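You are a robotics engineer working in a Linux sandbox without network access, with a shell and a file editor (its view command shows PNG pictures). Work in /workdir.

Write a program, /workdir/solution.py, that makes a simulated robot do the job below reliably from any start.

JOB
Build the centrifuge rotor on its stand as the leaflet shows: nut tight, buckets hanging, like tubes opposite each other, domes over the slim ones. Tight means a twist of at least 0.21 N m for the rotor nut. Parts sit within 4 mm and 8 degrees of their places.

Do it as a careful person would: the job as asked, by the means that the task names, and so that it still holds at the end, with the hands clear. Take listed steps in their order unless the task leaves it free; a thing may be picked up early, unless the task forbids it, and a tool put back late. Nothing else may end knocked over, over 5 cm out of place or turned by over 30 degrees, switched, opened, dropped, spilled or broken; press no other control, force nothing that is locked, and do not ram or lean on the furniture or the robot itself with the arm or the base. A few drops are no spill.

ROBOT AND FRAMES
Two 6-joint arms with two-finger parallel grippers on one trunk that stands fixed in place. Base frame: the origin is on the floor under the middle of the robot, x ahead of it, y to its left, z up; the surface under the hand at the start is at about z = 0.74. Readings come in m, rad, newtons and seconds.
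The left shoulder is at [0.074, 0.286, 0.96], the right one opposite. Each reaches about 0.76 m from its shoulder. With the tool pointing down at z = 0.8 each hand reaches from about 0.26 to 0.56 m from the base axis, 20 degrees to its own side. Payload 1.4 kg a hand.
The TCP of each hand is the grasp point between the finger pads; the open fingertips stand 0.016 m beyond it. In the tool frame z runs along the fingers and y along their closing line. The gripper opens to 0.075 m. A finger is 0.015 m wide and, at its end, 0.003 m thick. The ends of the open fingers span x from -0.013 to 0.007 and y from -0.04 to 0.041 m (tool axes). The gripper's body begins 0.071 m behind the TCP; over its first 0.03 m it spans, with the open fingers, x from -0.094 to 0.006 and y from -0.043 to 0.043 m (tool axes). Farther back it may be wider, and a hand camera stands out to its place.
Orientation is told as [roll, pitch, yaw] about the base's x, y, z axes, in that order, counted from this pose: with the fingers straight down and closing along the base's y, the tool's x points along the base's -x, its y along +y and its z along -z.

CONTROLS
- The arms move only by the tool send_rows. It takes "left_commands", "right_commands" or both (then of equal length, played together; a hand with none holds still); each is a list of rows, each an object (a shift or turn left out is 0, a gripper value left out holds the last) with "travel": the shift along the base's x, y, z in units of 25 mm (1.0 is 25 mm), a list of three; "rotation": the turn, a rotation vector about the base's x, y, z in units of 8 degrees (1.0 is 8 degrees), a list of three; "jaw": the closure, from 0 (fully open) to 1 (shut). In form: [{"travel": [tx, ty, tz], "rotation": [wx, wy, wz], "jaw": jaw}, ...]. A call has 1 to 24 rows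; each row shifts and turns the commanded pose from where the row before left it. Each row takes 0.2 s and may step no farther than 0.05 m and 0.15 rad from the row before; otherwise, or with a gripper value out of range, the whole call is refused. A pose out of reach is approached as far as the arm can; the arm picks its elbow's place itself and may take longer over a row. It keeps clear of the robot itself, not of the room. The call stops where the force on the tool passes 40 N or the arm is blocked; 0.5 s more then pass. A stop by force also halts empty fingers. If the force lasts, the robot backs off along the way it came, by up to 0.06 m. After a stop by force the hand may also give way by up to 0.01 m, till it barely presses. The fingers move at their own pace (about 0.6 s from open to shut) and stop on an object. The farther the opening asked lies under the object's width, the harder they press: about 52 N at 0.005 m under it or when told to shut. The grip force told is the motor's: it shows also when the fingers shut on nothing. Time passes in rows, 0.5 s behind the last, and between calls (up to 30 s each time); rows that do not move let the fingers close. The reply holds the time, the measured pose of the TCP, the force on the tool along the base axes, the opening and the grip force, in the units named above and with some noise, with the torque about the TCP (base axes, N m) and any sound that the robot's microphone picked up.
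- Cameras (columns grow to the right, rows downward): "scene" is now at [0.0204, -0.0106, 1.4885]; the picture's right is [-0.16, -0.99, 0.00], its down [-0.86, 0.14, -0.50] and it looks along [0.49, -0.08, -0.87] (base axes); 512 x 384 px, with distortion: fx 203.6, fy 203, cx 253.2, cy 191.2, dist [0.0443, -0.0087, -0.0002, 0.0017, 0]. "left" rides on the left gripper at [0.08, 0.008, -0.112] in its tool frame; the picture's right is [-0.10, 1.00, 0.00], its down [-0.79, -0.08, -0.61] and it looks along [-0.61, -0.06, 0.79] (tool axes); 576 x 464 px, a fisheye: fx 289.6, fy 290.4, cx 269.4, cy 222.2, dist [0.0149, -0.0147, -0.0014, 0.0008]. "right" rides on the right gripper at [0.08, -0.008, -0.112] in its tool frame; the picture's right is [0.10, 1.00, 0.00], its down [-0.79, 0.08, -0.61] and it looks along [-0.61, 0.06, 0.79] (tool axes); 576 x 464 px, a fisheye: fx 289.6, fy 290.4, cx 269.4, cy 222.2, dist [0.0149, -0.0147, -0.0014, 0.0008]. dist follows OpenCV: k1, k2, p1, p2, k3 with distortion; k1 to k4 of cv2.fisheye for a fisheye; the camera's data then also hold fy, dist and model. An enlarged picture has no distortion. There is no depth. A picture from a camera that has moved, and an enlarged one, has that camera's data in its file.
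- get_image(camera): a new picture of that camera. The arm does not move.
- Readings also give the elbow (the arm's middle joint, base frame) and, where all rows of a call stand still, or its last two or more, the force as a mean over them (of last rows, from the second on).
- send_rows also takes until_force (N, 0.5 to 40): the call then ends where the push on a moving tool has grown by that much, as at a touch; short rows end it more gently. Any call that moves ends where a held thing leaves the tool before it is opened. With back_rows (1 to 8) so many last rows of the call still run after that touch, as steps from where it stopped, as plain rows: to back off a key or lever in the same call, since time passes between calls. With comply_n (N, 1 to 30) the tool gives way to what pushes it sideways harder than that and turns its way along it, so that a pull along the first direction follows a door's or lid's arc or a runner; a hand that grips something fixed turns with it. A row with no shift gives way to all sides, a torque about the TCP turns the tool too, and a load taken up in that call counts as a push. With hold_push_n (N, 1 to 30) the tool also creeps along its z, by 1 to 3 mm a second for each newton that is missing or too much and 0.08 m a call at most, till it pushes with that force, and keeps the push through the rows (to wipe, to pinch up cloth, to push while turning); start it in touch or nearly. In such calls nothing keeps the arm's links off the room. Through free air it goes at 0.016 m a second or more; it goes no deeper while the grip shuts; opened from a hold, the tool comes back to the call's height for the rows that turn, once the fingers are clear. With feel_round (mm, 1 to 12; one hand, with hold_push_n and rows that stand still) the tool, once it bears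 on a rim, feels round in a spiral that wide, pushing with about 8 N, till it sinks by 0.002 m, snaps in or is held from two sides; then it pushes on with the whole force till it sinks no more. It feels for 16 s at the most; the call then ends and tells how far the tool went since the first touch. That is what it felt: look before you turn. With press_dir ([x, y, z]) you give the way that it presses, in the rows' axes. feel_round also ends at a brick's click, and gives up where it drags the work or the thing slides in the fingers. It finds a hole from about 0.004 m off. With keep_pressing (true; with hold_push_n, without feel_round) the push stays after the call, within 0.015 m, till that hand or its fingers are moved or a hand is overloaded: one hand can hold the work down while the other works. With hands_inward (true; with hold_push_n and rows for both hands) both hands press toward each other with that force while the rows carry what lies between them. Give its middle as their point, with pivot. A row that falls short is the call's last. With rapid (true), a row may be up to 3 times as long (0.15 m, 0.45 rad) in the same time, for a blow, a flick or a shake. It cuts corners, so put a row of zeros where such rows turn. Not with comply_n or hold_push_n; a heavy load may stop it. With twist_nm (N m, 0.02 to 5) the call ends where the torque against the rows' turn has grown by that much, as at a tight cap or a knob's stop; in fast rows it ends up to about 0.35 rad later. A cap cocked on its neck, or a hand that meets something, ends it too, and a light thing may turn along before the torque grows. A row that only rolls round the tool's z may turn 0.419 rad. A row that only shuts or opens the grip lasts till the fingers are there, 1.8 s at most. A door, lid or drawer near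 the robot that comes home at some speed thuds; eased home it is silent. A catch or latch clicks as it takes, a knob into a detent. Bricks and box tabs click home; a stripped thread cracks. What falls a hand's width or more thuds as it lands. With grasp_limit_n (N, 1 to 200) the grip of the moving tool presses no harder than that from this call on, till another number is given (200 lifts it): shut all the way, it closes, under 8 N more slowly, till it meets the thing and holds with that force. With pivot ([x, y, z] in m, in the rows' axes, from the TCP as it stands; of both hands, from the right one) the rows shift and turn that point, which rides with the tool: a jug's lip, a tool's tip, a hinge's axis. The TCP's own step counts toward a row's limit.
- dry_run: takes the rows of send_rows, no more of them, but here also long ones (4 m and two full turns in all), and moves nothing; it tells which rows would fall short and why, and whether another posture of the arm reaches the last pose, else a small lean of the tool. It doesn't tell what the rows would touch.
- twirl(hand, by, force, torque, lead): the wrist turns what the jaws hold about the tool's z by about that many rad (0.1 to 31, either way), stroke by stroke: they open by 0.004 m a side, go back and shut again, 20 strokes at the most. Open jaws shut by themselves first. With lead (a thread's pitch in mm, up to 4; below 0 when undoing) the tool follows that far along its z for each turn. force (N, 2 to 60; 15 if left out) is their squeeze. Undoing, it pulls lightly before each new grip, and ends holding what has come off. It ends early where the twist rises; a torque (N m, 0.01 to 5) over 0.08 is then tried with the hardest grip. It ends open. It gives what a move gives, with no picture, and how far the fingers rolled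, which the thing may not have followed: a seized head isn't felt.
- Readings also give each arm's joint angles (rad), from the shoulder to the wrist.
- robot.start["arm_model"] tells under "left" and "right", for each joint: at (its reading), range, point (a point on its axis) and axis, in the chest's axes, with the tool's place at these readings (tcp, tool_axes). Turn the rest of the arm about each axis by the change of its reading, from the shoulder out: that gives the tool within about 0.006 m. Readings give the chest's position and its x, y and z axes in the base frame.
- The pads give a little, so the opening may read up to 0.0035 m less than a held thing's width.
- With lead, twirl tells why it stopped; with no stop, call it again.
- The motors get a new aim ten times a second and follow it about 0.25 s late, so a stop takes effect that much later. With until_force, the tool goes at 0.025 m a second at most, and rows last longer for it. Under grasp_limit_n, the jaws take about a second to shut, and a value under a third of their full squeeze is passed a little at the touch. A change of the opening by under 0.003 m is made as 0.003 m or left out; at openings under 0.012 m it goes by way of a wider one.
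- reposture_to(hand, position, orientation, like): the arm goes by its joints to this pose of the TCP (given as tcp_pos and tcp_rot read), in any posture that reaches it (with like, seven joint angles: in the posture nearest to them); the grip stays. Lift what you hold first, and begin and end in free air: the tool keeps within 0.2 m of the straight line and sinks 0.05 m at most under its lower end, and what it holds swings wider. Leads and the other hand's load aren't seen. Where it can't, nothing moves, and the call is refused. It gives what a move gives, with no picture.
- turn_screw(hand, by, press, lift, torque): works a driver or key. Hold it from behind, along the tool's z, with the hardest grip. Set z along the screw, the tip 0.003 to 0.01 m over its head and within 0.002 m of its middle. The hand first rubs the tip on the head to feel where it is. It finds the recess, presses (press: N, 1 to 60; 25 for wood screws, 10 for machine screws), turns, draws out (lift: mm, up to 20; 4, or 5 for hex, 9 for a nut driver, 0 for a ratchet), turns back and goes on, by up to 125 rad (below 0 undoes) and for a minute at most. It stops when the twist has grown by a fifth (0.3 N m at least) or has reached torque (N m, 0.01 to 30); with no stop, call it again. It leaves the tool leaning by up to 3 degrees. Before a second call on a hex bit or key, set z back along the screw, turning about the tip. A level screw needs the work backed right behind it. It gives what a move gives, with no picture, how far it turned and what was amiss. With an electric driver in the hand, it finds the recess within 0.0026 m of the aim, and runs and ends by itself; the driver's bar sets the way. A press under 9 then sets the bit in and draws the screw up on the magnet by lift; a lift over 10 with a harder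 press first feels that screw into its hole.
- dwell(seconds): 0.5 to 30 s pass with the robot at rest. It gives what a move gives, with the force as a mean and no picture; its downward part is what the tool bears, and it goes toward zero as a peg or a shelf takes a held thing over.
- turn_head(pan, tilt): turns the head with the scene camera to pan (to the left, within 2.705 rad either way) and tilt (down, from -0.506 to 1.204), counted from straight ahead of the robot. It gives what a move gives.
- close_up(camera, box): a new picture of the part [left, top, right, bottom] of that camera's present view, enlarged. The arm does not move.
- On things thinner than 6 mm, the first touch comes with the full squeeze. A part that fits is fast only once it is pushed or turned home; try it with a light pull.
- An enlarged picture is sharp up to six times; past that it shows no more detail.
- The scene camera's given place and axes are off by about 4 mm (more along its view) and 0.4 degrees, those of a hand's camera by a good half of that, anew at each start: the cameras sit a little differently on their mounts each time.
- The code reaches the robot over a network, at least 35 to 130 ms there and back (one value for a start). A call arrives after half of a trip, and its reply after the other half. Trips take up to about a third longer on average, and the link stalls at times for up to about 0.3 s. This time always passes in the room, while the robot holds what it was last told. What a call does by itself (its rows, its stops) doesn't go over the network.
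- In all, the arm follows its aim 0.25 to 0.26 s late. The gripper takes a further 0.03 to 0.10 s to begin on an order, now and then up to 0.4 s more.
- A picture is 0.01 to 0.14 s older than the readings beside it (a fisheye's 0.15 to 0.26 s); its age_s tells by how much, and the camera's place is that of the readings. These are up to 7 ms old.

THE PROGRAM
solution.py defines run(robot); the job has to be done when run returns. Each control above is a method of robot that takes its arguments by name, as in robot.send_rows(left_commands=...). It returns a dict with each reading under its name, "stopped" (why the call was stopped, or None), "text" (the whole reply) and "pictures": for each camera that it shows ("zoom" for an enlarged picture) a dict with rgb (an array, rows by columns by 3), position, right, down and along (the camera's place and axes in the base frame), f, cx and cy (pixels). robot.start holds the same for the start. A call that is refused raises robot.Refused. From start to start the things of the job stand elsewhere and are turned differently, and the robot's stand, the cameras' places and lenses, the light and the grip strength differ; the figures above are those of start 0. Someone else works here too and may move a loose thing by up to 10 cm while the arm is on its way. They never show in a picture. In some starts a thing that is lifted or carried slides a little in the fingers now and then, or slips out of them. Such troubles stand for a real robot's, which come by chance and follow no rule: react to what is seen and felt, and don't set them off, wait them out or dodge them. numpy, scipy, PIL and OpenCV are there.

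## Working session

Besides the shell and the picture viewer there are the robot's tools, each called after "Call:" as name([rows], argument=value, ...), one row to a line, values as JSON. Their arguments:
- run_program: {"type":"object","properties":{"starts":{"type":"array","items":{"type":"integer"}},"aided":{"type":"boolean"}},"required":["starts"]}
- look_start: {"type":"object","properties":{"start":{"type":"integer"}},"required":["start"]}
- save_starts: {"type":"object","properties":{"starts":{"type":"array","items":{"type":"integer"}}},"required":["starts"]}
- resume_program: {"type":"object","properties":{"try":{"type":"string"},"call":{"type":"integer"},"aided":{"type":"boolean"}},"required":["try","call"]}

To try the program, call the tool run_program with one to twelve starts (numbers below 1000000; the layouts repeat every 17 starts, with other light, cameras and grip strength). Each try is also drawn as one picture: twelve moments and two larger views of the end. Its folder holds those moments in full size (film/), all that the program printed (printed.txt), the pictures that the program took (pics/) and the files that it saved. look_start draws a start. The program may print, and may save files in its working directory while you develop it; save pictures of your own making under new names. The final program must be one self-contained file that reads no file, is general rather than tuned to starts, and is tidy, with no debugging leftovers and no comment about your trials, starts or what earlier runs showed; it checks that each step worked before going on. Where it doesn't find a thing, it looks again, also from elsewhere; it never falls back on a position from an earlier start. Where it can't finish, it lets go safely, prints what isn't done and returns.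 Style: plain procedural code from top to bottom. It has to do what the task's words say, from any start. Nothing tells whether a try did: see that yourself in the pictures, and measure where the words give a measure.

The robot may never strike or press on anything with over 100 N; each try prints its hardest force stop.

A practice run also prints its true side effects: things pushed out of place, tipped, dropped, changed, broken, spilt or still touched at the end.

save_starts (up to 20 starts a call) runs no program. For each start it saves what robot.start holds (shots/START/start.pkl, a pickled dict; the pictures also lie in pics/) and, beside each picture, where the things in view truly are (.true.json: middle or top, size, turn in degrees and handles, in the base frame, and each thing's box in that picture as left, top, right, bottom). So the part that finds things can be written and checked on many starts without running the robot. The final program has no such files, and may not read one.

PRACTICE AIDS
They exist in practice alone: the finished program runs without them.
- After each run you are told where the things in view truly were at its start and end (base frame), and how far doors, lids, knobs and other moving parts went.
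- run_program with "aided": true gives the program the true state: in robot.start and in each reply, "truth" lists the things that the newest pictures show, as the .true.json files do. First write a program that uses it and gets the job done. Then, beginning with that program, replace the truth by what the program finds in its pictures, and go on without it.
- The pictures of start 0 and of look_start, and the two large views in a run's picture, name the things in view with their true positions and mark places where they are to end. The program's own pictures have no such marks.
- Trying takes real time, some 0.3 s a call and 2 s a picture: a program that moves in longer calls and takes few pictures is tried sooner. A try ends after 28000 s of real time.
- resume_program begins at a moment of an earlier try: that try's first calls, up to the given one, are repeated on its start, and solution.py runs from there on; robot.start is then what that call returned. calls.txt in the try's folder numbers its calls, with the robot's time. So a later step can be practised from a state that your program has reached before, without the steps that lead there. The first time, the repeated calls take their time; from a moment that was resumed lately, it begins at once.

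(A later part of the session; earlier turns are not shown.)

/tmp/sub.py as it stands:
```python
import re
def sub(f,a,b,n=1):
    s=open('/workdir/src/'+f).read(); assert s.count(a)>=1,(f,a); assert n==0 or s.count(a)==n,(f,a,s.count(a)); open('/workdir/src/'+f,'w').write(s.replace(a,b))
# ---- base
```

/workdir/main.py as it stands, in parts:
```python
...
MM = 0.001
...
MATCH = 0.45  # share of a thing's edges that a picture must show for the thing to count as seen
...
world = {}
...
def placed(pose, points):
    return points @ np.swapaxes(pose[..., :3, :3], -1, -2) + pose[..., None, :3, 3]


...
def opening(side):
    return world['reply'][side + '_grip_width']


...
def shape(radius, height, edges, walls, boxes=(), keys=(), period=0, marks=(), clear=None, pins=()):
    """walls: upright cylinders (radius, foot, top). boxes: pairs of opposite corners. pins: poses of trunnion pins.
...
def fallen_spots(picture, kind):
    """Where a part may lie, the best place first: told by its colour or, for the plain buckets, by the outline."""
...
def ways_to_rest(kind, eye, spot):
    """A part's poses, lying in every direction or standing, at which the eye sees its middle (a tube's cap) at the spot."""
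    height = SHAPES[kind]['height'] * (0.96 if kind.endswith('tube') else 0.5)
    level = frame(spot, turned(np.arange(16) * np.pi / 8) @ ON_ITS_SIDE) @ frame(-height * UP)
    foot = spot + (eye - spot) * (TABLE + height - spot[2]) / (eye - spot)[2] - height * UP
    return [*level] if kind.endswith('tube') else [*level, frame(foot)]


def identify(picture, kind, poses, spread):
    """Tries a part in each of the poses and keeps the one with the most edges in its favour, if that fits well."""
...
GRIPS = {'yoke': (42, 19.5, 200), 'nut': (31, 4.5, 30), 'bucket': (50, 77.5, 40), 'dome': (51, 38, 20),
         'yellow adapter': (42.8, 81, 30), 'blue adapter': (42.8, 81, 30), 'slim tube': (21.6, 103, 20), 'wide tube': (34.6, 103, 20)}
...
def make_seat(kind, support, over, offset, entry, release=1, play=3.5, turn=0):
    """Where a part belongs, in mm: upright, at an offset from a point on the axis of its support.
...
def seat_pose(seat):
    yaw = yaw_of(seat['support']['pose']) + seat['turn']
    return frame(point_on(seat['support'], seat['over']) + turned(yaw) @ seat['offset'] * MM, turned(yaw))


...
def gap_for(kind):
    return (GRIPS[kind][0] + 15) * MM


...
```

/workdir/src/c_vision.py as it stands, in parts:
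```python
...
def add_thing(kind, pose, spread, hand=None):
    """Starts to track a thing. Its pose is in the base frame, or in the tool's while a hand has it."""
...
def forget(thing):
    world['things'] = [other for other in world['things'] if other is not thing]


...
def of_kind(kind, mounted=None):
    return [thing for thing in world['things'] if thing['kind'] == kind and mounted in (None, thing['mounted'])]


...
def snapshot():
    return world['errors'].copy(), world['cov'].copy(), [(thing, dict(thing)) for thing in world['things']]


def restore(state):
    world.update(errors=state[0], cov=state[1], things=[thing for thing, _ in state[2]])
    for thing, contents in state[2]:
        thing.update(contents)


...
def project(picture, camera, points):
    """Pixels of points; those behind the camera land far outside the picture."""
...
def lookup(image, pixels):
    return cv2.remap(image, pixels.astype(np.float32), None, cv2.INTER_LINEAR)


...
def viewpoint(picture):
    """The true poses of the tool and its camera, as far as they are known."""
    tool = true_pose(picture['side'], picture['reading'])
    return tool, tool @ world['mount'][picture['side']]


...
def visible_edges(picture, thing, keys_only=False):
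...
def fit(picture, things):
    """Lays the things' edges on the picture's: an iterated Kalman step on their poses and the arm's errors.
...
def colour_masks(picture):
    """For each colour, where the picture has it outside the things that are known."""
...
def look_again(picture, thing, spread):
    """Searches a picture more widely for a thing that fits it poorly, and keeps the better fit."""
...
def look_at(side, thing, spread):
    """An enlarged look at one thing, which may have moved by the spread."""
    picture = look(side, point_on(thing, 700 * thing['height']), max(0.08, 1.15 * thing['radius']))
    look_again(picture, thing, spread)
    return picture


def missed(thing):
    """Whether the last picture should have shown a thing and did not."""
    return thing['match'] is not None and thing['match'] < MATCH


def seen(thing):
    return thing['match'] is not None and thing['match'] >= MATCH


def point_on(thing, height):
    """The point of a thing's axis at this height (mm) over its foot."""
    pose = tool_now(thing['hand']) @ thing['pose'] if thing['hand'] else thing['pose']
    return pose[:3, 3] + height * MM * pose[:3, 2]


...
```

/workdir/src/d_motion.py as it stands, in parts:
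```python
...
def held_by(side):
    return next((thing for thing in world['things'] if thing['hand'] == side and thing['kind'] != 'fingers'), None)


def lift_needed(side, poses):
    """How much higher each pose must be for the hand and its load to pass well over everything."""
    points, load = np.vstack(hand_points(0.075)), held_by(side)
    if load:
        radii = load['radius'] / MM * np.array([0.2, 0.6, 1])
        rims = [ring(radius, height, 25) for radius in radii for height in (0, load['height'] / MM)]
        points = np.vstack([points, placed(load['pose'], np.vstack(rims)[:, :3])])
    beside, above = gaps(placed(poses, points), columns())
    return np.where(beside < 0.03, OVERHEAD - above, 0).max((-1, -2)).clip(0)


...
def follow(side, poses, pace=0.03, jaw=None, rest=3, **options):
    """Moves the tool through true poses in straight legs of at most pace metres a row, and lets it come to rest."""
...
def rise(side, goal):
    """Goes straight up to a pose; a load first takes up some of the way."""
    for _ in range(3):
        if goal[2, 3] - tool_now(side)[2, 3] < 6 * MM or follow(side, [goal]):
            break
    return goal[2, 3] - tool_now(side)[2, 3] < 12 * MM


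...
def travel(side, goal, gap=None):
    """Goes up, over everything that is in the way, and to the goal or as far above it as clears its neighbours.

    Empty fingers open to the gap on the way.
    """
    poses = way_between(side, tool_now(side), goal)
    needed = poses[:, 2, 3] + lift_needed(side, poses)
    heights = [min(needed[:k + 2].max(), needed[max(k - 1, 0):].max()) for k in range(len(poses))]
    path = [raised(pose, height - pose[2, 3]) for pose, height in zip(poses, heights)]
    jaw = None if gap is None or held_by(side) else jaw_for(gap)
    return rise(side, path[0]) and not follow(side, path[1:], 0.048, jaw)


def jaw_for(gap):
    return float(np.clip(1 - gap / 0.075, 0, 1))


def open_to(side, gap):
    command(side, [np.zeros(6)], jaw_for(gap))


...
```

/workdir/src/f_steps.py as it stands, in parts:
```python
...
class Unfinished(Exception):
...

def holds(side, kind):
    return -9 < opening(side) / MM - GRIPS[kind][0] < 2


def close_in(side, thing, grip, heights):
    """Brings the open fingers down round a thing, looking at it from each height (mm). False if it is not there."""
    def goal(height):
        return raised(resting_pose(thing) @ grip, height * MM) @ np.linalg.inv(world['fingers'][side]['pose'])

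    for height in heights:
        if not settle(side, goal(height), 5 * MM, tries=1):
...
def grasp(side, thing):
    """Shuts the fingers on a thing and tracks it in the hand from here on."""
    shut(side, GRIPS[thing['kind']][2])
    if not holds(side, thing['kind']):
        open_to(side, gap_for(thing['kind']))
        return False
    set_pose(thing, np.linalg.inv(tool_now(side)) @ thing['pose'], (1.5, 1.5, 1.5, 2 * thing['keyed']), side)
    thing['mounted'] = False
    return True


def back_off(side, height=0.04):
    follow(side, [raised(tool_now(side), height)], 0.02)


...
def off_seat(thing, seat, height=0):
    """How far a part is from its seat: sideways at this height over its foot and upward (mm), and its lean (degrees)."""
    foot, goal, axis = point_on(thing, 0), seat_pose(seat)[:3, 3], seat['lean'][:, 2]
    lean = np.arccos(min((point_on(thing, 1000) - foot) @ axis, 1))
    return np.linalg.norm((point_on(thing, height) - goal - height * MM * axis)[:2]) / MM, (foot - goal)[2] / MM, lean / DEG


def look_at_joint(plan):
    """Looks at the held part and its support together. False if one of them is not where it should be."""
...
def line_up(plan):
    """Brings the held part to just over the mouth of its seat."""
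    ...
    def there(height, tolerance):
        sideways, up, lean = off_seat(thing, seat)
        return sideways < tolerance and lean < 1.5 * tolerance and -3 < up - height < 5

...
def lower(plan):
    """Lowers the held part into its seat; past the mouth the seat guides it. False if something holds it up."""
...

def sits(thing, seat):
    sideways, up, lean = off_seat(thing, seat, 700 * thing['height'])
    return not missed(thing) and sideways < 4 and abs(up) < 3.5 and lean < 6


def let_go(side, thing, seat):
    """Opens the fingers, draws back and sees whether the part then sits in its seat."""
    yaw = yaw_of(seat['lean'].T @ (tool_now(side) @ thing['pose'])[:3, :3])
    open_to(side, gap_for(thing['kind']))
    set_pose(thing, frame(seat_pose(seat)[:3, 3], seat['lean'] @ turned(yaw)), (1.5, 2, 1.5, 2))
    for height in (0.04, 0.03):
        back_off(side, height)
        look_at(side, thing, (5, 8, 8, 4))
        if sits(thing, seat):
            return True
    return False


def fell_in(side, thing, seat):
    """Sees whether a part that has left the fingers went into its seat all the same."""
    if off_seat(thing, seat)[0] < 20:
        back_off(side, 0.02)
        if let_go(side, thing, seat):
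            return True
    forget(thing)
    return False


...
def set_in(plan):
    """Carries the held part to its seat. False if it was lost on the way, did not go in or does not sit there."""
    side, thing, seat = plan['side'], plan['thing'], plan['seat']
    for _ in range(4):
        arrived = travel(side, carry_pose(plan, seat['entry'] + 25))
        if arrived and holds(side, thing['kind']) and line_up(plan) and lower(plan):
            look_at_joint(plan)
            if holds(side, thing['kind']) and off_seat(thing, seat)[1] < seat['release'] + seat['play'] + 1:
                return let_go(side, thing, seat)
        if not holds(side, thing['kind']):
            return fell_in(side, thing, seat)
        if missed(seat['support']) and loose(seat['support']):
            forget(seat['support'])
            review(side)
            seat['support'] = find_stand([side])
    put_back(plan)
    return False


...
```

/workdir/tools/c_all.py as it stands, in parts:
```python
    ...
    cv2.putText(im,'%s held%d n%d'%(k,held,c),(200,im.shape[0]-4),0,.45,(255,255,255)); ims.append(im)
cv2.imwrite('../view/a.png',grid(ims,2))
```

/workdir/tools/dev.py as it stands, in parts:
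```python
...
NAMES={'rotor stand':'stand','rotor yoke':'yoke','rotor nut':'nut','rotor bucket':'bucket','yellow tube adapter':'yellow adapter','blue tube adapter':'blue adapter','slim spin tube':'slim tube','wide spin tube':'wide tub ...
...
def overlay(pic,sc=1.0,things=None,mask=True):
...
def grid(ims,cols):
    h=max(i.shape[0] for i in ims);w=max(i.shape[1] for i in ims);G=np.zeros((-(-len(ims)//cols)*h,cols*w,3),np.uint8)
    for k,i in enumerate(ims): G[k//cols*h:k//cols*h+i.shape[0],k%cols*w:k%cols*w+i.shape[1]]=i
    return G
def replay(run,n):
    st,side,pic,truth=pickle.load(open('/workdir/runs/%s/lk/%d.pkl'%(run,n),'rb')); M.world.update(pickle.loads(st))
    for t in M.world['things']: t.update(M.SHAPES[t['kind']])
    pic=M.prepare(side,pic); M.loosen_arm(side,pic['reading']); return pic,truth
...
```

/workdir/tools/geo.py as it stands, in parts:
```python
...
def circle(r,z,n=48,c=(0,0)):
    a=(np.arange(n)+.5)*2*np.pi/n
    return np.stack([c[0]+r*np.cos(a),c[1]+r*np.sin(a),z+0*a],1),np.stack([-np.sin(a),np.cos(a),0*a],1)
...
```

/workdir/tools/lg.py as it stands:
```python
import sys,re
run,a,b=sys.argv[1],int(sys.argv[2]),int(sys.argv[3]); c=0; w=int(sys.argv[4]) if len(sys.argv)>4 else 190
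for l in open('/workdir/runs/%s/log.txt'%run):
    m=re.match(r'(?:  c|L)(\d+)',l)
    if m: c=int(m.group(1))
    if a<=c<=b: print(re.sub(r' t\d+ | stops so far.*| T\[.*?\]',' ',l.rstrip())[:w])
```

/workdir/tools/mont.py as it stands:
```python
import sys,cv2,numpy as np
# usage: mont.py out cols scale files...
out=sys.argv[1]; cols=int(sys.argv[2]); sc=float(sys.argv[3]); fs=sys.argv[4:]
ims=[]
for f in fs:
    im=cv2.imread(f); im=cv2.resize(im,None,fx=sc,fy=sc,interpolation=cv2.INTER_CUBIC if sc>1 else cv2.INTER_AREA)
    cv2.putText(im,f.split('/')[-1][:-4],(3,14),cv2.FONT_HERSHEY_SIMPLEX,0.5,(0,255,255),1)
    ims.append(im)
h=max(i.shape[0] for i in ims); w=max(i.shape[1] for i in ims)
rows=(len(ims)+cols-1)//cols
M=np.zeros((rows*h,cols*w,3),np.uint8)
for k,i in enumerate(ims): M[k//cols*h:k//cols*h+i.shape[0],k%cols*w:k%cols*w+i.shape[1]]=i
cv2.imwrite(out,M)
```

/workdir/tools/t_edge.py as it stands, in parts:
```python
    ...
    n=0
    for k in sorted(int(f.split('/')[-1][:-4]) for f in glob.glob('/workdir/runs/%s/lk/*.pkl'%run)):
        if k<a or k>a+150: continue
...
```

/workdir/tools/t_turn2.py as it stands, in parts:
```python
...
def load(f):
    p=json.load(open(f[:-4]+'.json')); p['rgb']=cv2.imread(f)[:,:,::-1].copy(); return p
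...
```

```bash
cd /workdir && cat tools/dev.py; cat tools/t_rec.py; cat tools/stats.py | head -60; python tools/lg.py 026_start11 58 110 200 | grep -v '^  c' | head -70
```

```text
import sys; sys.path.insert(0,'/workdir')
import numpy as np, cv2, pickle, time
import main as M
np.set_printoptions(precision=2,suppress=True,linewidth=200)
NAMES={'rotor stand':'stand','rotor yoke':'yoke','rotor nut':'nut','rotor bucket':'bucket','yellow tube adapter':'yellow adapter','blue tube adapter':'blue adapter','slim spin tube':'slim tube','wide spin tube':'wide tube','aerosol dome':'dome'}
class Fake:
    def __init__(s,start): s.start=start
def truth_things(lists):
    seen={}
    for L in lists:
        for t in L or []:
            if t['name'] in NAMES: seen[(t['name'],tuple(t['centre']))]=t
    return [(NAMES[t['name']],M.frame([t['centre'][0],t['centre'][1],t['foot_top_z'][0]],M.turned(np.radians(t['yaw'])))) for t in seen.values()]
def overlay(pic,sc=1.0,things=None,mask=True):
    im=np.clip((pic['rgb'][:,:,::-1]/255.)**0.75*255,0,255).astype(np.uint8)
    im=cv2.resize(im,None,fx=sc,fy=sc,interpolation=cv2.INTER_CUBIC)
    if mask:
        cs,_=cv2.findContours(cv2.resize((pic['free']>0.5).astype(np.uint8),None,fx=sc,fy=sc,interpolation=cv2.INTER_NEAREST),cv2.RETR_LIST,cv2.CHAIN_APPROX_SIMPLE); cv2.drawContours(im,cs,-1,(120,60,60),1)
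    for t,e in M.in_view(pic,things or M.world['things']):
        u,n,own,_=M.linearised(pic,t,e); k=max(1,.35e-3*np.median(np.linalg.norm(own[:,0,:3],axis=1))); o,f=M.edge_offsets(pic,u,n,1.5*k)
        for q,ok in zip(u,f&(abs(o)<1.5*k)):
            cv2.circle(im,tuple(np.round(((q+.5)*sc-.5)*16).astype(int)),14,(0,255,0) if ok else (255,0,255),-1,cv2.LINE_AA,4)
        if t['match'] is not None: cv2.putText(im,'%d'%(t['match']*100),tuple((u.mean(0)*sc).astype(int)),0,0.45,(0,255,255),1)
    return im
def grid(ims,cols):
    h=max(i.shape[0] for i in ims);w=max(i.shape[1] for i in ims);G=np.zeros((-(-len(ims)//cols)*h,cols*w,3),np.uint8)
    for k,i in enumerate(ims): G[k//cols*h:k//cols*h+i.shape[0],k%cols*w:k%cols*w+i.shape[1]]=i
    return G
def replay(run,n):
    st,side,pic,truth=pickle.load(open('/workdir/runs/%s/lk/%d.pkl'%(run,n),'rb')); M.world.update(pickle.loads(st))
    for t in M.world['things']: t.update(M.SHAPES[t['kind']])
    pic=M.prepare(side,pic); M.loosen_arm(side,pic['reading']); return pic,truth
def plot(x,y,cols=None,w=800,h=170,title='',line=True):
    im=np.full((h,w,3),255,np.uint8); x=np.asarray(x,float); y=np.asarray(y,float); lo,hi=np.percentile(y,[0.5,99.5]); pad=(hi-lo)*.08+1e-9; lo-=pad; hi+=pad
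    X=(40+(x-x.min())/(np.ptp(x)+1e-9)*(w-50)).astype(int); Y=((hi-y)/(hi-lo)*h).astype(int)
    st=10**np.floor(np.log10((hi-lo)/2.5)); st*=(1,2,5)[min(2,int((hi-lo)/st/9))]
    for v in np.arange(np.ceil(lo/st)*st,hi,st):
        yy=int((hi-v)/(hi-lo)*h); cv2.line(im,(38,yy),(w,yy),(225,225,225)); cv2.putText(im,'%.3g'%round(v,6),(0,yy+4),0,.35,(0,0,0))
    if line: cv2.polylines(im,[np.c_[X,Y].astype(np.int32)],False,(200,200,200))
    for k in range(len(X)): cv2.circle(im,(int(X[k]),int(Y[k])),2,(0,0,0) if cols is None else tuple(map(int,cols[k])),-1)
    cv2.putText(im,'%s x:%.3g..%.3g'%(title,x.min(),x.max()),(45,11),0,.4,(0,100,0)); im[-1]=0; return im

def upgrade(ckdir):
    import glob
    M.world.setdefault('mishap',True)
    if 'homes' in M.world: return
    f=sorted(glob.glob(ckdir+'/*.pkl'),key=lambda f:int(f.split('/')[-1][:-4]))[1]; w=pickle.load(open(f,'rb'))
    M.world['homes']={t['slot'].start:(t['kind'],t['pose'][:3,3]) for t in w['things'] if not t['hand']}; M.world['mishap']=True
from dev import *
import sys,resource
run,ck,kind=sys.argv[1],sys.argv[2],sys.argv[3]
M.world.update(pickle.load(open('/workdir/runs/%s/ck/%s.pkl'%(run,ck),'rb'))); upgrade('/workdir/runs/%s/ck'%run)
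for t in M.world['things']:
    t.update(M.SHAPES[t['kind']])
    if t['hand'] and t['kind']!='fingers': M.forget(t)
for t in M.of_kind(kind):
    if M.lacking(kind): break
    if M.loose(t): M.forget(t)
rng=np.random.default_rng(int(sys.argv[4]) if len(sys.argv)>4 else 0); P=M.SHAPES[kind]; n=0
def desc(side,T):
    h=M.heading_of(T); x=M.turned(-h)@T[:3,2]; return 'tilt%4d head%5d'%(np.degrees(np.arctan2(x[0],-x[2])),np.degrees(M.wrapped(h-M.outward(side,T[:3,3]))))
while n<14:
    mid=np.array([rng.uniform(.32,.58),rng.uniform(-.45,0) if kind!='bucket' else rng.uniform(.05,.35),M.TABLE+P['radius']]); psi=rng.uniform(-np.pi,np.pi)
    pose=M.frame(mid,M.turned(psi)@M.ON_ITS_SIDE)@M.frame(-P['height']/2*M.UP)
    if M.gaps(M.placed(pose,np.outer([0,.5,1],M.UP)*P['height']),M.columns()[:-1])[0].min()<P['radius']: continue
    n+=1; th=M.add_thing(kind,pose,(1,1,1,1)); out='%s psi%5d:'%(mid[:2],np.degrees(psi))
    for k in range(3):
        t0=time.time(); p=M.plan_move(M.plan_recovery,th); side=p['side']; A=M.resting_pose(th)@p['grip']; goal=M.frame(M.seat_pose(p['seat'])[:3,3],p['seat']['lean']); B=goal@p['grip']
        cl=M.clearance(A,M.gap_for(kind),[th]); ra=M.posture(side,A)[2]
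        th.update(hand=side,pose=np.linalg.inv(p['grip'])); assert np.allclose(M.carry_pose(p,0),B,atol=1e-6)
        w=M.way_between(side,A,M.raised(B,.029)); need=w[:,2,3]+M.lift_needed(side,w); hs=[min(need[:k+2].max(),need[max(k-1,0):].max()) for k in range(len(w))]
        path=np.array([M.raised(q,h-q[2,3]) for q,h in zip(w,hs)])
        out+='\n      %s s%5.2f take %s cl%3d r%5.2f -> %s at %s put %s  path room %.2f top %.3f %.1fs'%(side[0],p['score'],desc(side,A),cl*1e3,ra,'UP ' if goal[2,2]>.5 else 'lay',goal[:2,3],desc(side,B),M.posture(side,path)[2].min(),max(hs),time.time()-t0)
        th.update(hand=None,pose=goal)
        if goal[2,2]>.5: break
    print(out); M.forget(th)
print(resource.getrusage(0).ru_maxrss/1024)
import re,sys,glob,os
for run in sorted(sum([glob.glob('/workdir/runs/%s_start*'%r) for r in sys.argv[1:]],[]),key=lambda r:(r[:-len(r.split('start')[-1])],int(r.split('start')[-1]))):
    if not os.path.exists(run+'/log.txt'): continue
    log=open(run+'/log.txt').read(); out=[]
    for m in re.finditer(r'== (take|set_in) c(\d+) (\w+) (.*?) score(\S+) tilt(\d+)(.*?)(?:== \1 -> (\w+)\n(?:   OFF .*?\[(.*?)\])?|Traceback)',log,re.S):
        what,c,side,kind,score,tilt,body,res,off=m.groups()
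        k=''.join(w[0] for w in kind.split())
        if what=='take':
            if res!='True': out.append('TAKE-%s@%s'%(k,c))
            continue
        w=len(re.findall(r' n19 d\[-?0.0 -?0.0 -?0.0\]',body)); L=len(re.findall(r'^L',body,re.M)); st=len(re.findall('stopped',body))
        out.append('%s%s:L%d%s%s%s'%(k,side[0].upper(),L,'w%d'%w if w else '','S%d'%st if st else '','' if res=='True' else '!%s@%s'%(res,c)))
    print(os.path.basename(run),' '.join(out))
== DROP nut row 5 of 17
== set_in -> False
   OFF nut [1.7 35.9 0.9] match None
   nut            est [475.6 -27.4 907.1] lean[-23.2 -0.1] yaw 20.3 | None
   yoke           est [474.8 -25.9 839.8] lean[-0.0 0.0] yaw 100.9 | ([0.473, -0.025, 0.84], -79.0, 0, [0.825, 0.855])
L63 r f289 corr[1.7 2.0 0.9 -0.2 -0.0 0.2] fi1:92 st2:78 bl3:91 bl4:88 ye5:71 ye6:93 do7:67 do8:65 wi10:85 sl11:74 wi12:76 sl13:75 yo14:63 bu15:80 bu16:75 bu17:70 bu18:78
L66 l f289 corr[-0.4 1.4 -0.6 -0.1 -0.2 0.3] fi0:92 st2:83 bl3:88 ye6:92 do7:92 wi10:77 sl11:69 wi12:69 yo14:55 bu15:83 bu16:88 bu17:87 bu18:70
L69 r f289 corr[0.4 -1.7 -0.5 -0.2 0.0 -0.1] fi1:88 st2:76 bl3:89 ye5:70 ye6:92 wi10:84 sl11:78 wi12:83 sl13:81 yo14:68 bu15:86 bu18:79
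L72 l f289 corr[-0.4 -0.7 -0.0 0.0 -0.1 0.0] fi0:94 st2:75 bl3:85 bl4:88 ye5:68 ye6:82 do7:69 do8:73 yo14:63 bu15:77 bu16:88 bu17:86 bu18:75
L75 r f289 corr[-1.2 -0.7 0.6 0.2 0.1 0.1] fi1:95 st2:75 bl3:95 ye5:50 ye6:89 wi10:84 sl11:81 wi12:86 sl13:76 yo14:71 bu15:81 bu16:75 bu17:74 bu18:80
L78 l f289 corr[-0.5 1.3 0.5 0.1 0.0 0.0] fi0:94 st2:91 ye6:95 wi10:77 yo14:63 bu15:74 bu16:82 bu17:81 bu18:78
L81 r f289 corr[0.4 0.5 0.9 0.0 0.1 0.1] fi1:94 st2:82 bl3:90 bl4:90 ye5:66 ye6:92 do7:65 do8:69 sl11:76 wi12:75 yo14:64 bu15:78 bu16:70 bu17:64 bu18:63
L84 l f289 corr[1.7 -0.5 -0.7 -0.0 -0.1 0.1] fi0:91 st2:83 bl3:85 ye5:100 ye6:92 do7:87 wi10:75 sl11:73 wi12:71 yo14:49 bu15:68 bu16:68 bu17:76
L87 r f289 corr[1.3 -2.8 0.3 -0.0 -0.1 0.1] fi1:91 st2:76 bl3:91 bl4:97 ye5:71 ye6:82 do7:78 do8:74 wi10:86 sl11:73 wi12:85 sl13:74 yo14:54 bu15:67 bu16:57 bu17:62 bu18:75
L90 l f289 corr[-0.7 0.2 -0.1 -0.2 0.1 0.1] fi0:95 st2:88 bl3:83 ye5:70 ye6:78 do7:77 do8:75 wi10:74 sl11:45 wi12:57 sl13:46 yo14:48 bu16:89 bu17:89 bu18:80
L93 r f289 corr[-1.4 1.6 -0.9 -0.2 -0.1 0.2] fi1:94 st2:65 bl3:96 bl4:80 ye5:70 ye6:95 do8:90 wi10:80 sl11:77 wi12:81 sl13:74 yo14:78 bu15:76 bu16:78 bu18:77
L96 l f289 corr[-0.3 0.7 0.4 0.3 -0.1 0.1] fi0:95 st2:76 ye6:89 yo14:71 bu15:75 bu16:82 bu17:80 bu18:76
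Traceback (most recent call last):
  File "solution.py", line 26, in run
    try: step()
         ~~~~^^
  File "/workdir/main.py", line 1573, in fasten_nut
    fill([make_seat('nut', of_kind('yoke')[0], 37, [0, 0, 0], entry=7, release=0)], ['right', 'left'])
    ~~~~^^^^^^^^^^^^^^^^^^^^^^^^^^^^^^^^^^^^^^^^^^^^^^^^^^^^^^^^^^^^^^^^^^^^^^^^^^^^^^^^^^^^^^^^^^^^^^
  File "/workdir/main.py", line 1438, in fill
    raise Unfinished(f"a {empty[0]['kind']} was not found")
main.Unfinished: a nut was not found

#### hang_buckets
== take c96 left bucket score1.26 tilt43 take-40 put-30 seat [488.9 -98.9 770.0] axis [0.0 0.0 1.0]
L98 l f289 corr[-0.2 -1.3 1.7 0.1 -0.2 -0.0] st2:75 bl3:74 ye5:40 ye6:79 wi10:64 sl11:40 wi12:67 sl13:56 yo14:71 bu15:87 bu18:70
L100 l f460 corr[-0.2 -0.4 -0.1 0.1 -0.0 0.1] st2:87 wi10:78 yo14:86 bu15:92 bu18:78
L102 l f461 corr[-0.0 0.0 -0.1 -0.0 -0.0 0.1] st2:93 wi10:83 yo14:89 bu15:91 bu18:85
== take -> True
== set_in c104 left bucket score1.26 tilt43 take-40 put-30 seat [489.8 -98.5 769.6] axis [0.0 0.0 1.0]
== DROP bucket row 0 of 11
== set_in -> False
   OFF bucket [6.9 127.3 2.5] match None
   bucket         est [497.4 -99.0 940.7] lean[-39.6 0.0] yaw 129.8 | ([0.572, 0.088, 0.784], -90.0, 0, [0.74, 0.828])
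   yoke           est [475.5 -24.9 839.9] lean[-0.2 0.0] yaw 101.0 | ([0.473, -0.025, 0.84], -79.0, 0, [0.825, 0.855])
L109 l f289 corr[0.1 0.3 -1.1 -0.0 -0.1 -0.0] fi0:91 st2:84 bl3:87 ye6:91 do7:93 wi10:75 sl11:70 wi12:66 yo14:54 bu15:74 bu16:87 bu17:92
L110 l f303 corr[0.3 -0.1 0.1 0.0 0.1 0.0] st2:89 bl4:95 do7:70 do8:74 yo14:50
```

```bash
cd /workdir && python - <<'E'
import pickle,glob
for r,a,b in (('026_start11',60,97),('026_start5',76,115),('026_start0',74,110),('026_start6',58,100),('026_start9',64,100)):
    print(r)
    for k in sorted(int(f.split('/')[-1][:-4]) for f in glob.glob('runs/%s/lk/*.pkl'%r)):
        if a<k<=b:
            t=pickle.load(open('runs/%s/lk/%d.pkl'%(r,k),'rb'))[3]
            print('  ',k,[(q['name'],q['centre'],q['tilt']) for q in t if 'nut' in q['name']])
E
python tools/mont.py view/a.png 2 1.0 runs/026_start11/ov/0063.jpg runs/026_start11/ov/0069.jpg $(ls runs/026_start5/ov/*.jpg | awk -F/ '$4>"0076"' | head -3 | sed -n '1p;3p')
```

```text
026_start11
   63 []
   66 []
   69 []
   72 []
   75 []
   78 []
   81 []
   84 []
   87 []
   90 []
   93 []
   96 []
026_start5
   79 []
   82 []
   85 []
   88 []
   91 []
   94 []
   97 []
   100 []
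   103 []
   106 []
   109 []
   112 []
   114 []
026_start0
   76 []
   78 []
   80 []
   82 []
   89 []
   93 []
   96 []
   98 []
   101 []
   104 []
   108 []
   110 []
026_start6
   60 []
   62 []
   64 []
   66 []
   73 []
   76 []
   80 []
   83 []
   86 []
   88 []
   90 []
026_start9
   67 []
   69 []
   71 []
   73 []
   81 []
   86 []
   90 []
   94 []
   97 []
   100 []
```

View /workdir/view/a.png

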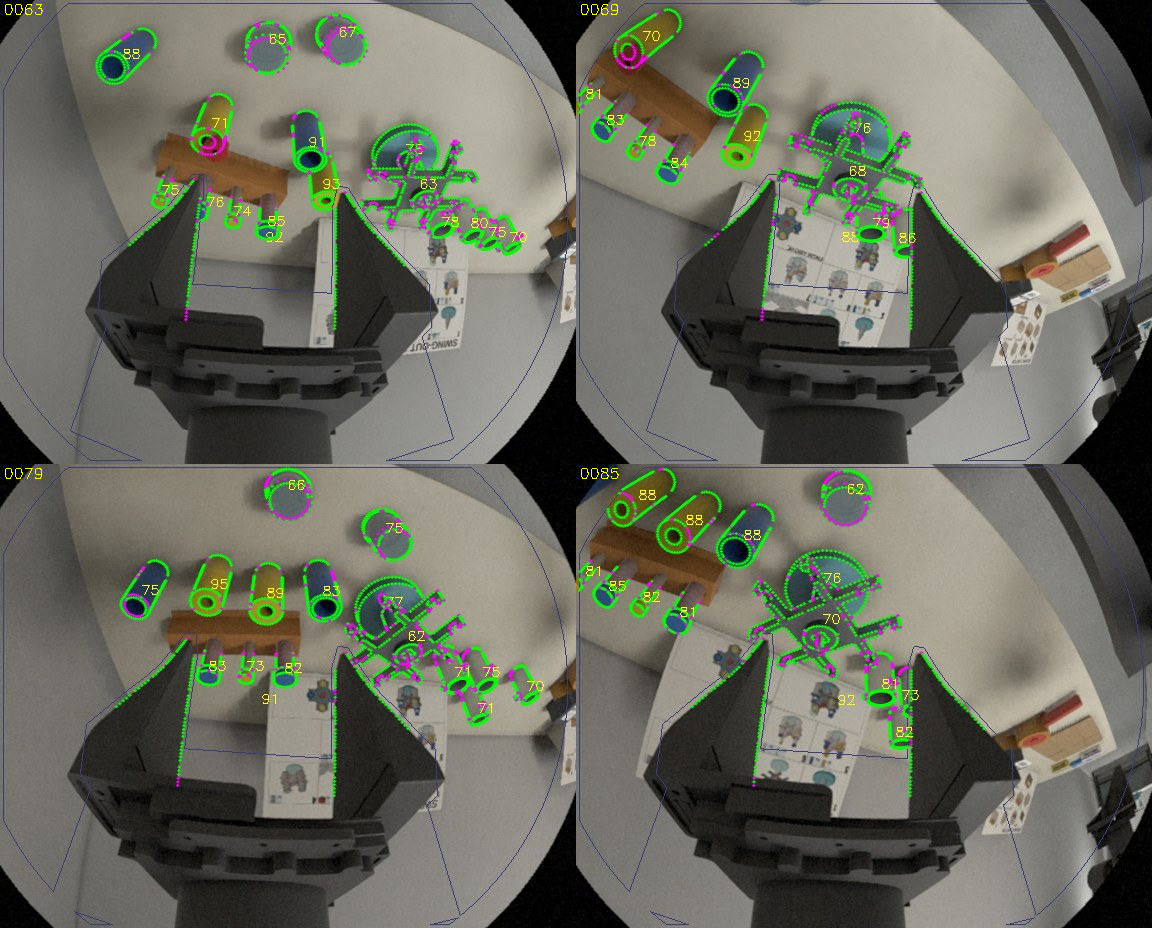

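```bash
cd /workdir && cp -r src src_027 && cat > /tmp/e1.py <<'E'
import sys; sys.path.insert(0,'/tmp')
exec(open('/tmp/sub.py').read().split('# ---- base')[0])
# a lost load ends a travel
sub('d_motion.py','''    jaw = None if gap is None or held_by(side) else jaw_for(gap)
    return rise(side, path[0]) and not follow(side, path[1:], 0.048, jaw)
''','''    jaw = None if gap is None or held_by(side) else jaw_for(gap)
    return rise(side, path[0]) and not slipped(side) and not follow(side, path[1:], 0.048, jaw)
''')
sub('d_motion.py','''def lift_needed(side, poses):''','''def holds(side, kind):
    return -9 < opening(side) / MM - GRIPS[kind][0] < 2


def slipped(side):
    """Whether the hand should have a part and has not."""
    return held_by(side) is not None and not holds(side, held_by(side)['kind'])


def lift_needed(side, poses):''')
sub('f_steps.py','''def holds(side, kind):
    return -9 < opening(side) / MM - GRIPS[kind][0] < 2


''','')
sub('f_steps.py','''        if not holds(side, thing['kind']):
            return False
        if look_at_joint''','''        if slipped(side):
            return False
        if look_at_joint''')
sub('c_vision.py','''def point_on(thing, height):''','''def shows_colour(picture, thing):
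    """Whether the top of a brightly coloured thing has its colour; edges alone might be those of what holds it."""
    colour, points = thing['marks'][0]
    pixels = project(picture, viewpoint(picture)[1], placed(thing['pose'], points[points[:, 2] > thing['height'] - 3 * MM]))
    return colour not in ('yellow', 'blue', 'red') or lookup(colour_masks(picture)[colour], pixels[None]).mean() > 0.3


def point_on(thing, height):''')
sub('f_steps.py','''def sits(thing, seat):
    sideways, up, lean = off_seat(thing, seat, 700 * thing['height'])
    return not missed(thing) and sideways < 4 and abs(up) < 3.5 and lean < 6
''','''def sits(side, thing, seat):
    """Looks whether a part is in its seat."""
    picture = look_at(side, thing, (5, 8, 8, 4))
    sideways, up, lean = off_seat(thing, seat, 700 * thing['height'])
    return seen(thing) and shows_colour(picture, thing) and sideways < 4 and abs(up) < 3.5 and lean < 6
''')
sub('f_steps.py','''        look_at(side, thing, (5, 8, 8, 4))
        if sits(thing, seat):
            return True
    return False


def fell_in(side, thing, seat):
    """Sees whether a part that has left the fingers went into its seat all the same."""
    if off_seat(thing, seat)[0] < 20:
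        back_off(side, 0.02)
        if let_go(side, thing, seat):
            return True
    forget(thing)
    return False
''','''        if sits(side, thing, seat):
            return True
    return False


def check_seat(side, seat):
    """Looks whether a part that was lost has dropped into this seat."""
    thing = add_thing(seat['kind'], seat_pose(seat), (1.5, 2, 1.5, 2))
    thing['keyed'] = seat['period'] > 0
    thing['mounted'] = sits(side, thing, seat) and thing['match'] > MATCH + 0.15
    if not thing['mounted']:
        forget(thing)
''')
sub('f_steps.py','''        if arrived and holds(side, thing['kind']) and line_up(plan) and lower(plan):
            look_at_joint(plan)
            if holds(side, thing['kind']) and off_seat(thing, seat)[1] < seat['release'] + seat['play'] + 1:
                return let_go(side, thing, seat)
        if not holds(side, thing['kind']):
            return fell_in(side, thing, seat)
''','''        if arrived and not slipped(side) and line_up(plan) and lower(plan):
            look_at_joint(plan)
            if not slipped(side) and off_seat(thing, seat)[1] < seat['release'] + seat['play'] + 1:
                return let_go(side, thing, seat)
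        if slipped(side):
            print(f"A {thing['kind']} has slipped out of the fingers.")
            open_to(side, gap_for(thing['kind']))
            forget(thing)
            return False
''')
E
python /tmp/e1.py && python tools/build.py && cat > tools/t_seat.py <<'E'
"""how a part fits a seat that is empty / filled"""
from dev import *
import glob,re
def seats_of():
    out=[]
    for y in M.of_kind('yoke',True):
        out+=[M.make_seat('nut',y,37,[0,0,0],7)] if not M.of_kind('bucket',True) and not M.of_kind('nut',True) else []
        out+=[M.make_seat('bucket',y,12,[75,0,-67.3],73,turn=k*np.pi/2) for k in range(4)]
    for b in M.of_kind('bucket',True):
        ins=[t for t in M.world['things'] if t['mounted'] and t is not b and np.linalg.norm(t['pose'][:2,3]-b['pose'][:2,3])<.02]
        ks=[t['kind'] for t in ins]
        for k in ('blue adapter','yellow adapter'):
            if not ks or ks==[k]: out.append(M.make_seat(k,b,88,[0,0,-82.7],83))
        for t in ins:
            if t['kind'].endswith('adapter') and 'dome' not in ks: out.append(M.make_seat('wide tube' if 'blue' in t['kind'] else 'slim tube',t,95,[0,0,-88.9],89))
        if 'slim tube' in ks: out.append(M.make_seat('dome',b,88,[0,0,-10],10))
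    return out
res={}
rng=np.random.default_rng(0)
for run in sys.argv[1:]:
    ks=sorted(int(f.split('/')[-1][:-4]) for f in glob.glob('/workdir/runs/%s/lk/*.pkl'%run))
    for k in ks[30::2]:
        pic,truth=replay(run,k)
        if M.held_by(pic['side']): continue
        M.fit(pic,M.world['things']); base=M.snapshot()
        for s in seats_of():
            pose=M.seat_pose(s); there=[t for t in M.of_kind(s['kind'],True) if np.linalg.norm(t['pose'][:3,3]-pose[:3,3])<.03]
            if there and (rng.random()<.6 or any(t['mounted'] and t['pose'][2,3]>there[0]['pose'][2,3]+.003 and np.linalg.norm(t['pose'][:2,3]-pose[:2,3])<.02 for t in M.world['things'])): continue
            for t in there: M.forget(t)
            th=M.add_thing(s['kind'],pose,(1.5,2,1.5,2)); th['keyed']=s['period']>0
            M.fit(pic,[th])
            if th['match'] is not None:
                M.look_again(pic,th,(5,8,8,4))
                a,b,c=M.off_seat(th,s,700*th['height']); n=len(M.visible_edges(pic,th))
                ok=M.seen(th) and M.shows_colour(pic,th) and a<4 and abs(b)<3.5 and c<6
                res.setdefault((s['kind'],bool(there)),[]).append((ok,th['match'] or 0,n,M.shows_colour(pic,th),pic['f'],run[-3:],k))
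            M.restore((base[0].copy(),base[1].copy(),base[2]))
for key in sorted(res):
    r=res[key]; print(key,len(r),'ok %d ok+ %d colour %d'%(sum(x[0] for x in r),sum(x[0] and x[1]>.6 for x in r),sum(x[3] for x in r)))
    bad=[x for x in r if (x[0] and x[1]>.55)!=key[1] and (not key[1] or x[4]>320)]
    print('    ',['%s@%d m%d n%d c%d f%d'%(x[5],x[6],x[1]*100,x[2],x[3],x[4]) for x in bad[:12]])
E
cd tools && time python t_seat.py 027_start100 027_start104 027_start107
```

```text
('blue adapter', False) 23 ok 4 ok+ 4 colour 5
     ['100@473 m97 n71 c1 f525', '104@387 m87 n71 c1 f500', '104@477 m92 n72 c1 f526', '107@358 m87 n71 c1 f495']
('blue adapter', True) 4 ok 4 ok+ 4 colour 4
     []
('bucket', False) 124 ok 6 ok+ 5 colour 124
     ['100@229 m80 n160 c1 f459', '100@260 m81 n199 c1 f478', '100@301 m80 n60 c1 f465', '104@324 m84 n195 c1 f512', '107@296 m84 n195 c1 f500']
('bucket', True) 12 ok 11 ok+ 11 colour 12
     []
('dome', False) 17 ok 5 ok+ 4 colour 17
     ['100@656 m82 n147 c1 f510', '104@712 m82 n145 c1 f487', '107@589 m79 n146 c1 f487', '107@612 m82 n147 c1 f507']
('slim tube', False) 5 ok 2 ok+ 2 colour 2
     ['104@551 m78 n56 c1 f513', '107@535 m73 n56 c1 f521']
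('slim tube', True) 4 ok 1 ok+ 1 colour 2
     []
('wide tube', False) 9 ok 3 ok+ 3 colour 5
     ['100@507 m75 n80 c1 f462', '104@511 m75 n80 c1 f480', '107@473 m73 n81 c1 f495']
('wide tube', True) 5 ok 4 ok+ 4 colour 4
     []
('yellow adapter', False) 20 ok 2 ok+ 2 colour 2
     ['104@420 m95 n60 c1 f517', '107@418 m91 n60 c1 f528']
('yellow adapter', True) 3 ok 3 ok+ 3 colour 3
     []
real	0m47.022s
user	1m11.563s
sys	0m0.755s
```

```bash
cd /workdir/tools && cat > t_id.py <<'E'
from dev import *
ims=[]
for a in sys.argv[1:]:
    run,wide,k,kind=a.split(':'); kind=kind.replace('_',' ')
    pic,truth=replay(run,int(wide)); M.fit(pic,M.world['things']); eye=M.viewpoint(pic)[1][:3,3]
    spots=M.fallen_spots(pic,kind); print(a,'spots',np.array(spots),[(q['centre'],q['tilt']) for q in truth if NAMES.get(q['name'])==kind and q['tilt']>20])
    im=overlay(pic)
    for s in spots: cv2.circle(im,tuple(M.project(pic,M.viewpoint(pic)[1],s).astype(int)),6,(0,0,255),2)
    ims.append(im)
    pic,truth=replay(run,int(k)); M.fit(pic,M.world['things'])
    c=np.array([pic['cx'],pic['cy']]); s=min(spots,key=lambda s:np.linalg.norm(M.project(pic,M.viewpoint(pic)[1],s)-np.array(pic['rgb'].shape[1::-1])/2))
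    t=M.identify(pic,kind,M.ways_to_rest(kind,eye,s),(10,.5,1,12))
    print(s,t and (M.point_on(t,500*t['height']),t['pose'][:3,2],t['match'],len(M.visible_edges(pic,t))))
    ims.append(overlay(pic,things=[t] if t else None))
cv2.imwrite('../view/a.png',grid(ims,2))
E
python t_id.py 027_start103:278:280:bucket 027_start103:358:359:bucket; python lg.py 027_start103 365 425 150 | grep -v '^  c'
```

```text
027_start103:278:280:bucket spots [[ 0.56 -0.22  0.76]
 [ 0.61 -0.23  0.76]
 [ 0.51  0.02  0.76]
 [ 0.67 -0.26  0.76]] [([0.597, -0.145, 0.773], 77)]
[ 0.67 -0.26  0.76] (array([ 0.68, -0.25,  0.76]), array([-0.02, -1.  , -0.02]), np.float64(0.8489208633093526), 138)
027_start103:358:359:bucket spots [[ 0.56 -0.22  0.76]
 [ 0.67 -0.26  0.76]
 [ 0.53 -0.34  0.76]
 [ 0.66 -0.16  0.76]] [([0.597, -0.145, 0.773], 77)]
[ 0.67 -0.26  0.76] (array([ 0.68, -0.25,  0.76]), array([-0.02, -1.  , -0.02]), np.float64(0.8561151079136691), 138)
L365 l f289 corr[-0.1 0.1 0.2 -0.0 0.0 -0.1] fi0:96 st2:66 bl4:81 ye5:89 do8:88 nu9:80 wi10:68 wi11:76 sl12:56 sl13:69 yo14:39 bu15:63 bu16:82 bu17:51
L366 l f309 corr[-0.1 -0.1 0.2 -0.0 -0.0 -0.0] st2:88 bl3:89 do7:70 do8:71 yo14:42
L367 l f289 corr[0.2 0.1 -0.0 -0.0 0.0 0.0] fi0:96 st2:68 bl4:79 ye5:83 do8:85 nu9:78 wi10:68 wi11:76 sl12:57 sl13:64 yo14:41 bu15:64 bu16:77 bu17:53 
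L370 r f668 corr[-0.4 0.7 0.4 -0.1 -0.0 -0.0] fi1:93 bu21:2
L373 l f289 corr[0.0 0.3 -0.4 -0.1 0.0 -0.1] fi0:96 st2:69 bl4:76 ye5:89 do8:88 nu9:82 wi10:74 wi11:72 sl12:48 sl13:70 yo14:37 bu15:63 bu16:82 bu17:54
L374 l f311 corr[-0.1 -0.1 0.0 -0.0 -0.0 -0.0] st2:90 bl3:89 do7:68 do8:71
L375 l f289 corr[0.1 0.0 0.0 -0.0 0.0 0.0] fi0:95 st2:69 bl4:79 ye5:90 do8:87 nu9:78 wi10:73 wi11:75 sl12:49 sl13:69 yo14:38 bu15:60 bu16:79 bu17:48 b
L378 r f661 corr[-0.5 0.7 0.4 0.0 -0.0 -0.1] fi1:96 bu22:3
L381 l f289 corr[-0.2 0.1 0.1 0.0 0.0 -0.1] fi0:95 st2:73 bl4:79 ye5:89 do8:86 nu9:85 wi10:68 wi11:74 sl12:50 sl13:65 yo14:37 bu15:63 bu16:76 bu17:49
L382 l f311 corr[-0.0 -0.2 0.0 -0.0 -0.0 -0.0] st2:87 bl3:92 do7:73 do8:73
L383 l f289 corr[0.1 0.0 -0.1 -0.0 0.0 0.0] fi0:95 st2:72 bl4:80 ye5:82 do8:89 nu9:83 wi10:68 wi11:73 sl12:55 sl13:61 yo14:40 bu15:57 bu16:77 bu17:46 
L386 r f662 corr[-0.7 0.1 0.2 -0.0 0.1 0.0] fi1:93 st2:89 bu16:19 bu23:3
L390 l f289 corr[-0.1 0.2 -0.1 0.0 0.0 -0.1] fi0:95 st2:69 bl4:77 ye5:84 do8:86 nu9:84 wi10:71 wi11:74 sl12:60 sl13:70 yo14:38 bu15:65 bu16:77 bu17:50
L391 l f308 corr[-0.2 -0.1 0.1 -0.0 0.0 -0.0] st2:88 bl3:86 ye5:95 do7:71 do8:72 yo14:52
L392 l f289 corr[0.1 0.1 -0.1 -0.0 -0.0 0.0] fi0:95 st2:68 bl4:78 ye5:82 do8:91 nu9:78 wi10:71 wi11:77 sl12:65 sl13:70 yo14:41 bu15:65 bu16:74 bu17:48
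L395 r f663 corr[-0.5 0.2 0.2 -0.0 0.0 0.0] fi1:95 bu24:1
L398 l f289 corr[0.2 0.5 -0.1 0.0 0.0 -0.0] fi0:95 st2:69 bl4:78 ye5:90 do8:88 nu9:85 wi10:71 wi11:74 sl12:60 sl13:64 yo14:40 bu15:63 bu16:83 bu17:55
L399 l f312 corr[-0.1 -0.0 0.1 -0.0 -0.0 -0.0] st2:91 bl3:88 do7:72 do8:69
L400 l f304 corr[-0.0 -0.1 0.0 -0.0 -0.0 -0.0] st2:76 bl3:89 ye5:91 do7:71 do8:73 yo14:48
L401 l f307 corr[0.0 -0.0 0.0 -0.0 -0.0 -0.0]
L402 l f814 corr[0.1 -0.0 0.1 0.0 -0.0 -0.0]
L403 l f289 corr[0.1 0.2 -0.1 -0.0 0.0 0.0] fi0:95 st2:70 bl4:79 ye5:87 do8:87 nu9:82 wi10:72 wi11:75 sl12:50 sl13:68 yo14:38 bu15:64 bu16:81 bu17:47
L406 r f289 corr[-0.8 0.0 1.1 0.2 -0.1 0.1] fi1:90 st2:66 bl3:90 bl4:88 ye5:92 ye6:89 do7:70 do8:70 nu9:73 wi10:79 wi11:80 sl12:78 sl13:74 yo14:63 bu1
L407 r f1395 corr[0.6 -0.4 -0.5 -0.0 0.1 -0.0] bl4:93 wi10:64 wi11:73 sl13:84 bu17:94
L408 r f289 corr[-0.1 0.1 0.3 0.1 -0.1 0.1] fi1:91 st2:68 bl3:94 bl4:90 ye5:89 ye6:91 do7:70 do8:68 nu9:72 wi10:82 wi11:78 sl12:74 sl13:73 yo14:64 bu1
L410 r f1043 corr[2.0 0.7 -2.8 -0.1 -0.2 -0.0] fi1:96 wi10:8 wi11:8 sl13:5 bu25:6
L413 l f289 corr[-0.1 0.1 0.2 0.0 -0.0 -0.0] fi0:95 st2:67 bl4:78 ye5:87 do8:86 nu9:82 wi10:70 wi11:76 sl12:48 sl13:68 yo14:40 bu15:59 bu16:81 bu17:50
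L414 l f313 corr[-0.1 -0.1 0.1 0.0 -0.0 -0.0] st2:94 bl3:93 do7:68 do8:69
L415 l f304 corr[-0.0 -0.1 0.0 0.0 -0.0 -0.0]
L416 l f828 corr[-0.0 -0.0 -0.0 0.0 -0.0 -0.0] fi0:100
L417 l f289 corr[0.1 0.1 0.0 -0.0 -0.0 0.0] fi0:95 st2:75 bl4:75 ye5:87 do8:83 nu9:80 wi10:68 wi11:76 sl12:54 sl13:70 yo14:39 bu15:62 bu16:81 bu17:54
L420 r f289 corr[-1.0 0.1 1.1 0.1 -0.0 -0.0] fi1:91 st2:70 bl3:89 bl4:89 ye5:91 ye6:90 do7:68 do8:66 nu9:73 wi10:79 wi11:79 sl12:65 sl13:72 yo14:61 bu
L421 r f1405 corr[0.5 -0.4 -0.5 -0.0 0.1 -0.0] bl4:93 wi10:68 wi11:69 sl13:82 bu17:94
L422 r f289 corr[-0.1 0.0 0.4 0.1 -0.1 0.1] fi1:91 st2:75 bl3:90 bl4:91 ye5:92 ye6:93 do7:69 do8:70 nu9:70 wi10:83 wi11:75 sl12:75 sl13:68 yo14:62 bu1
L424 r f1029 corr[5.5 2.3 5.3 -0.2 -1.2 0.1] fi1:95 wi10:93 wi11:69 sl13:89 bu26:6
```

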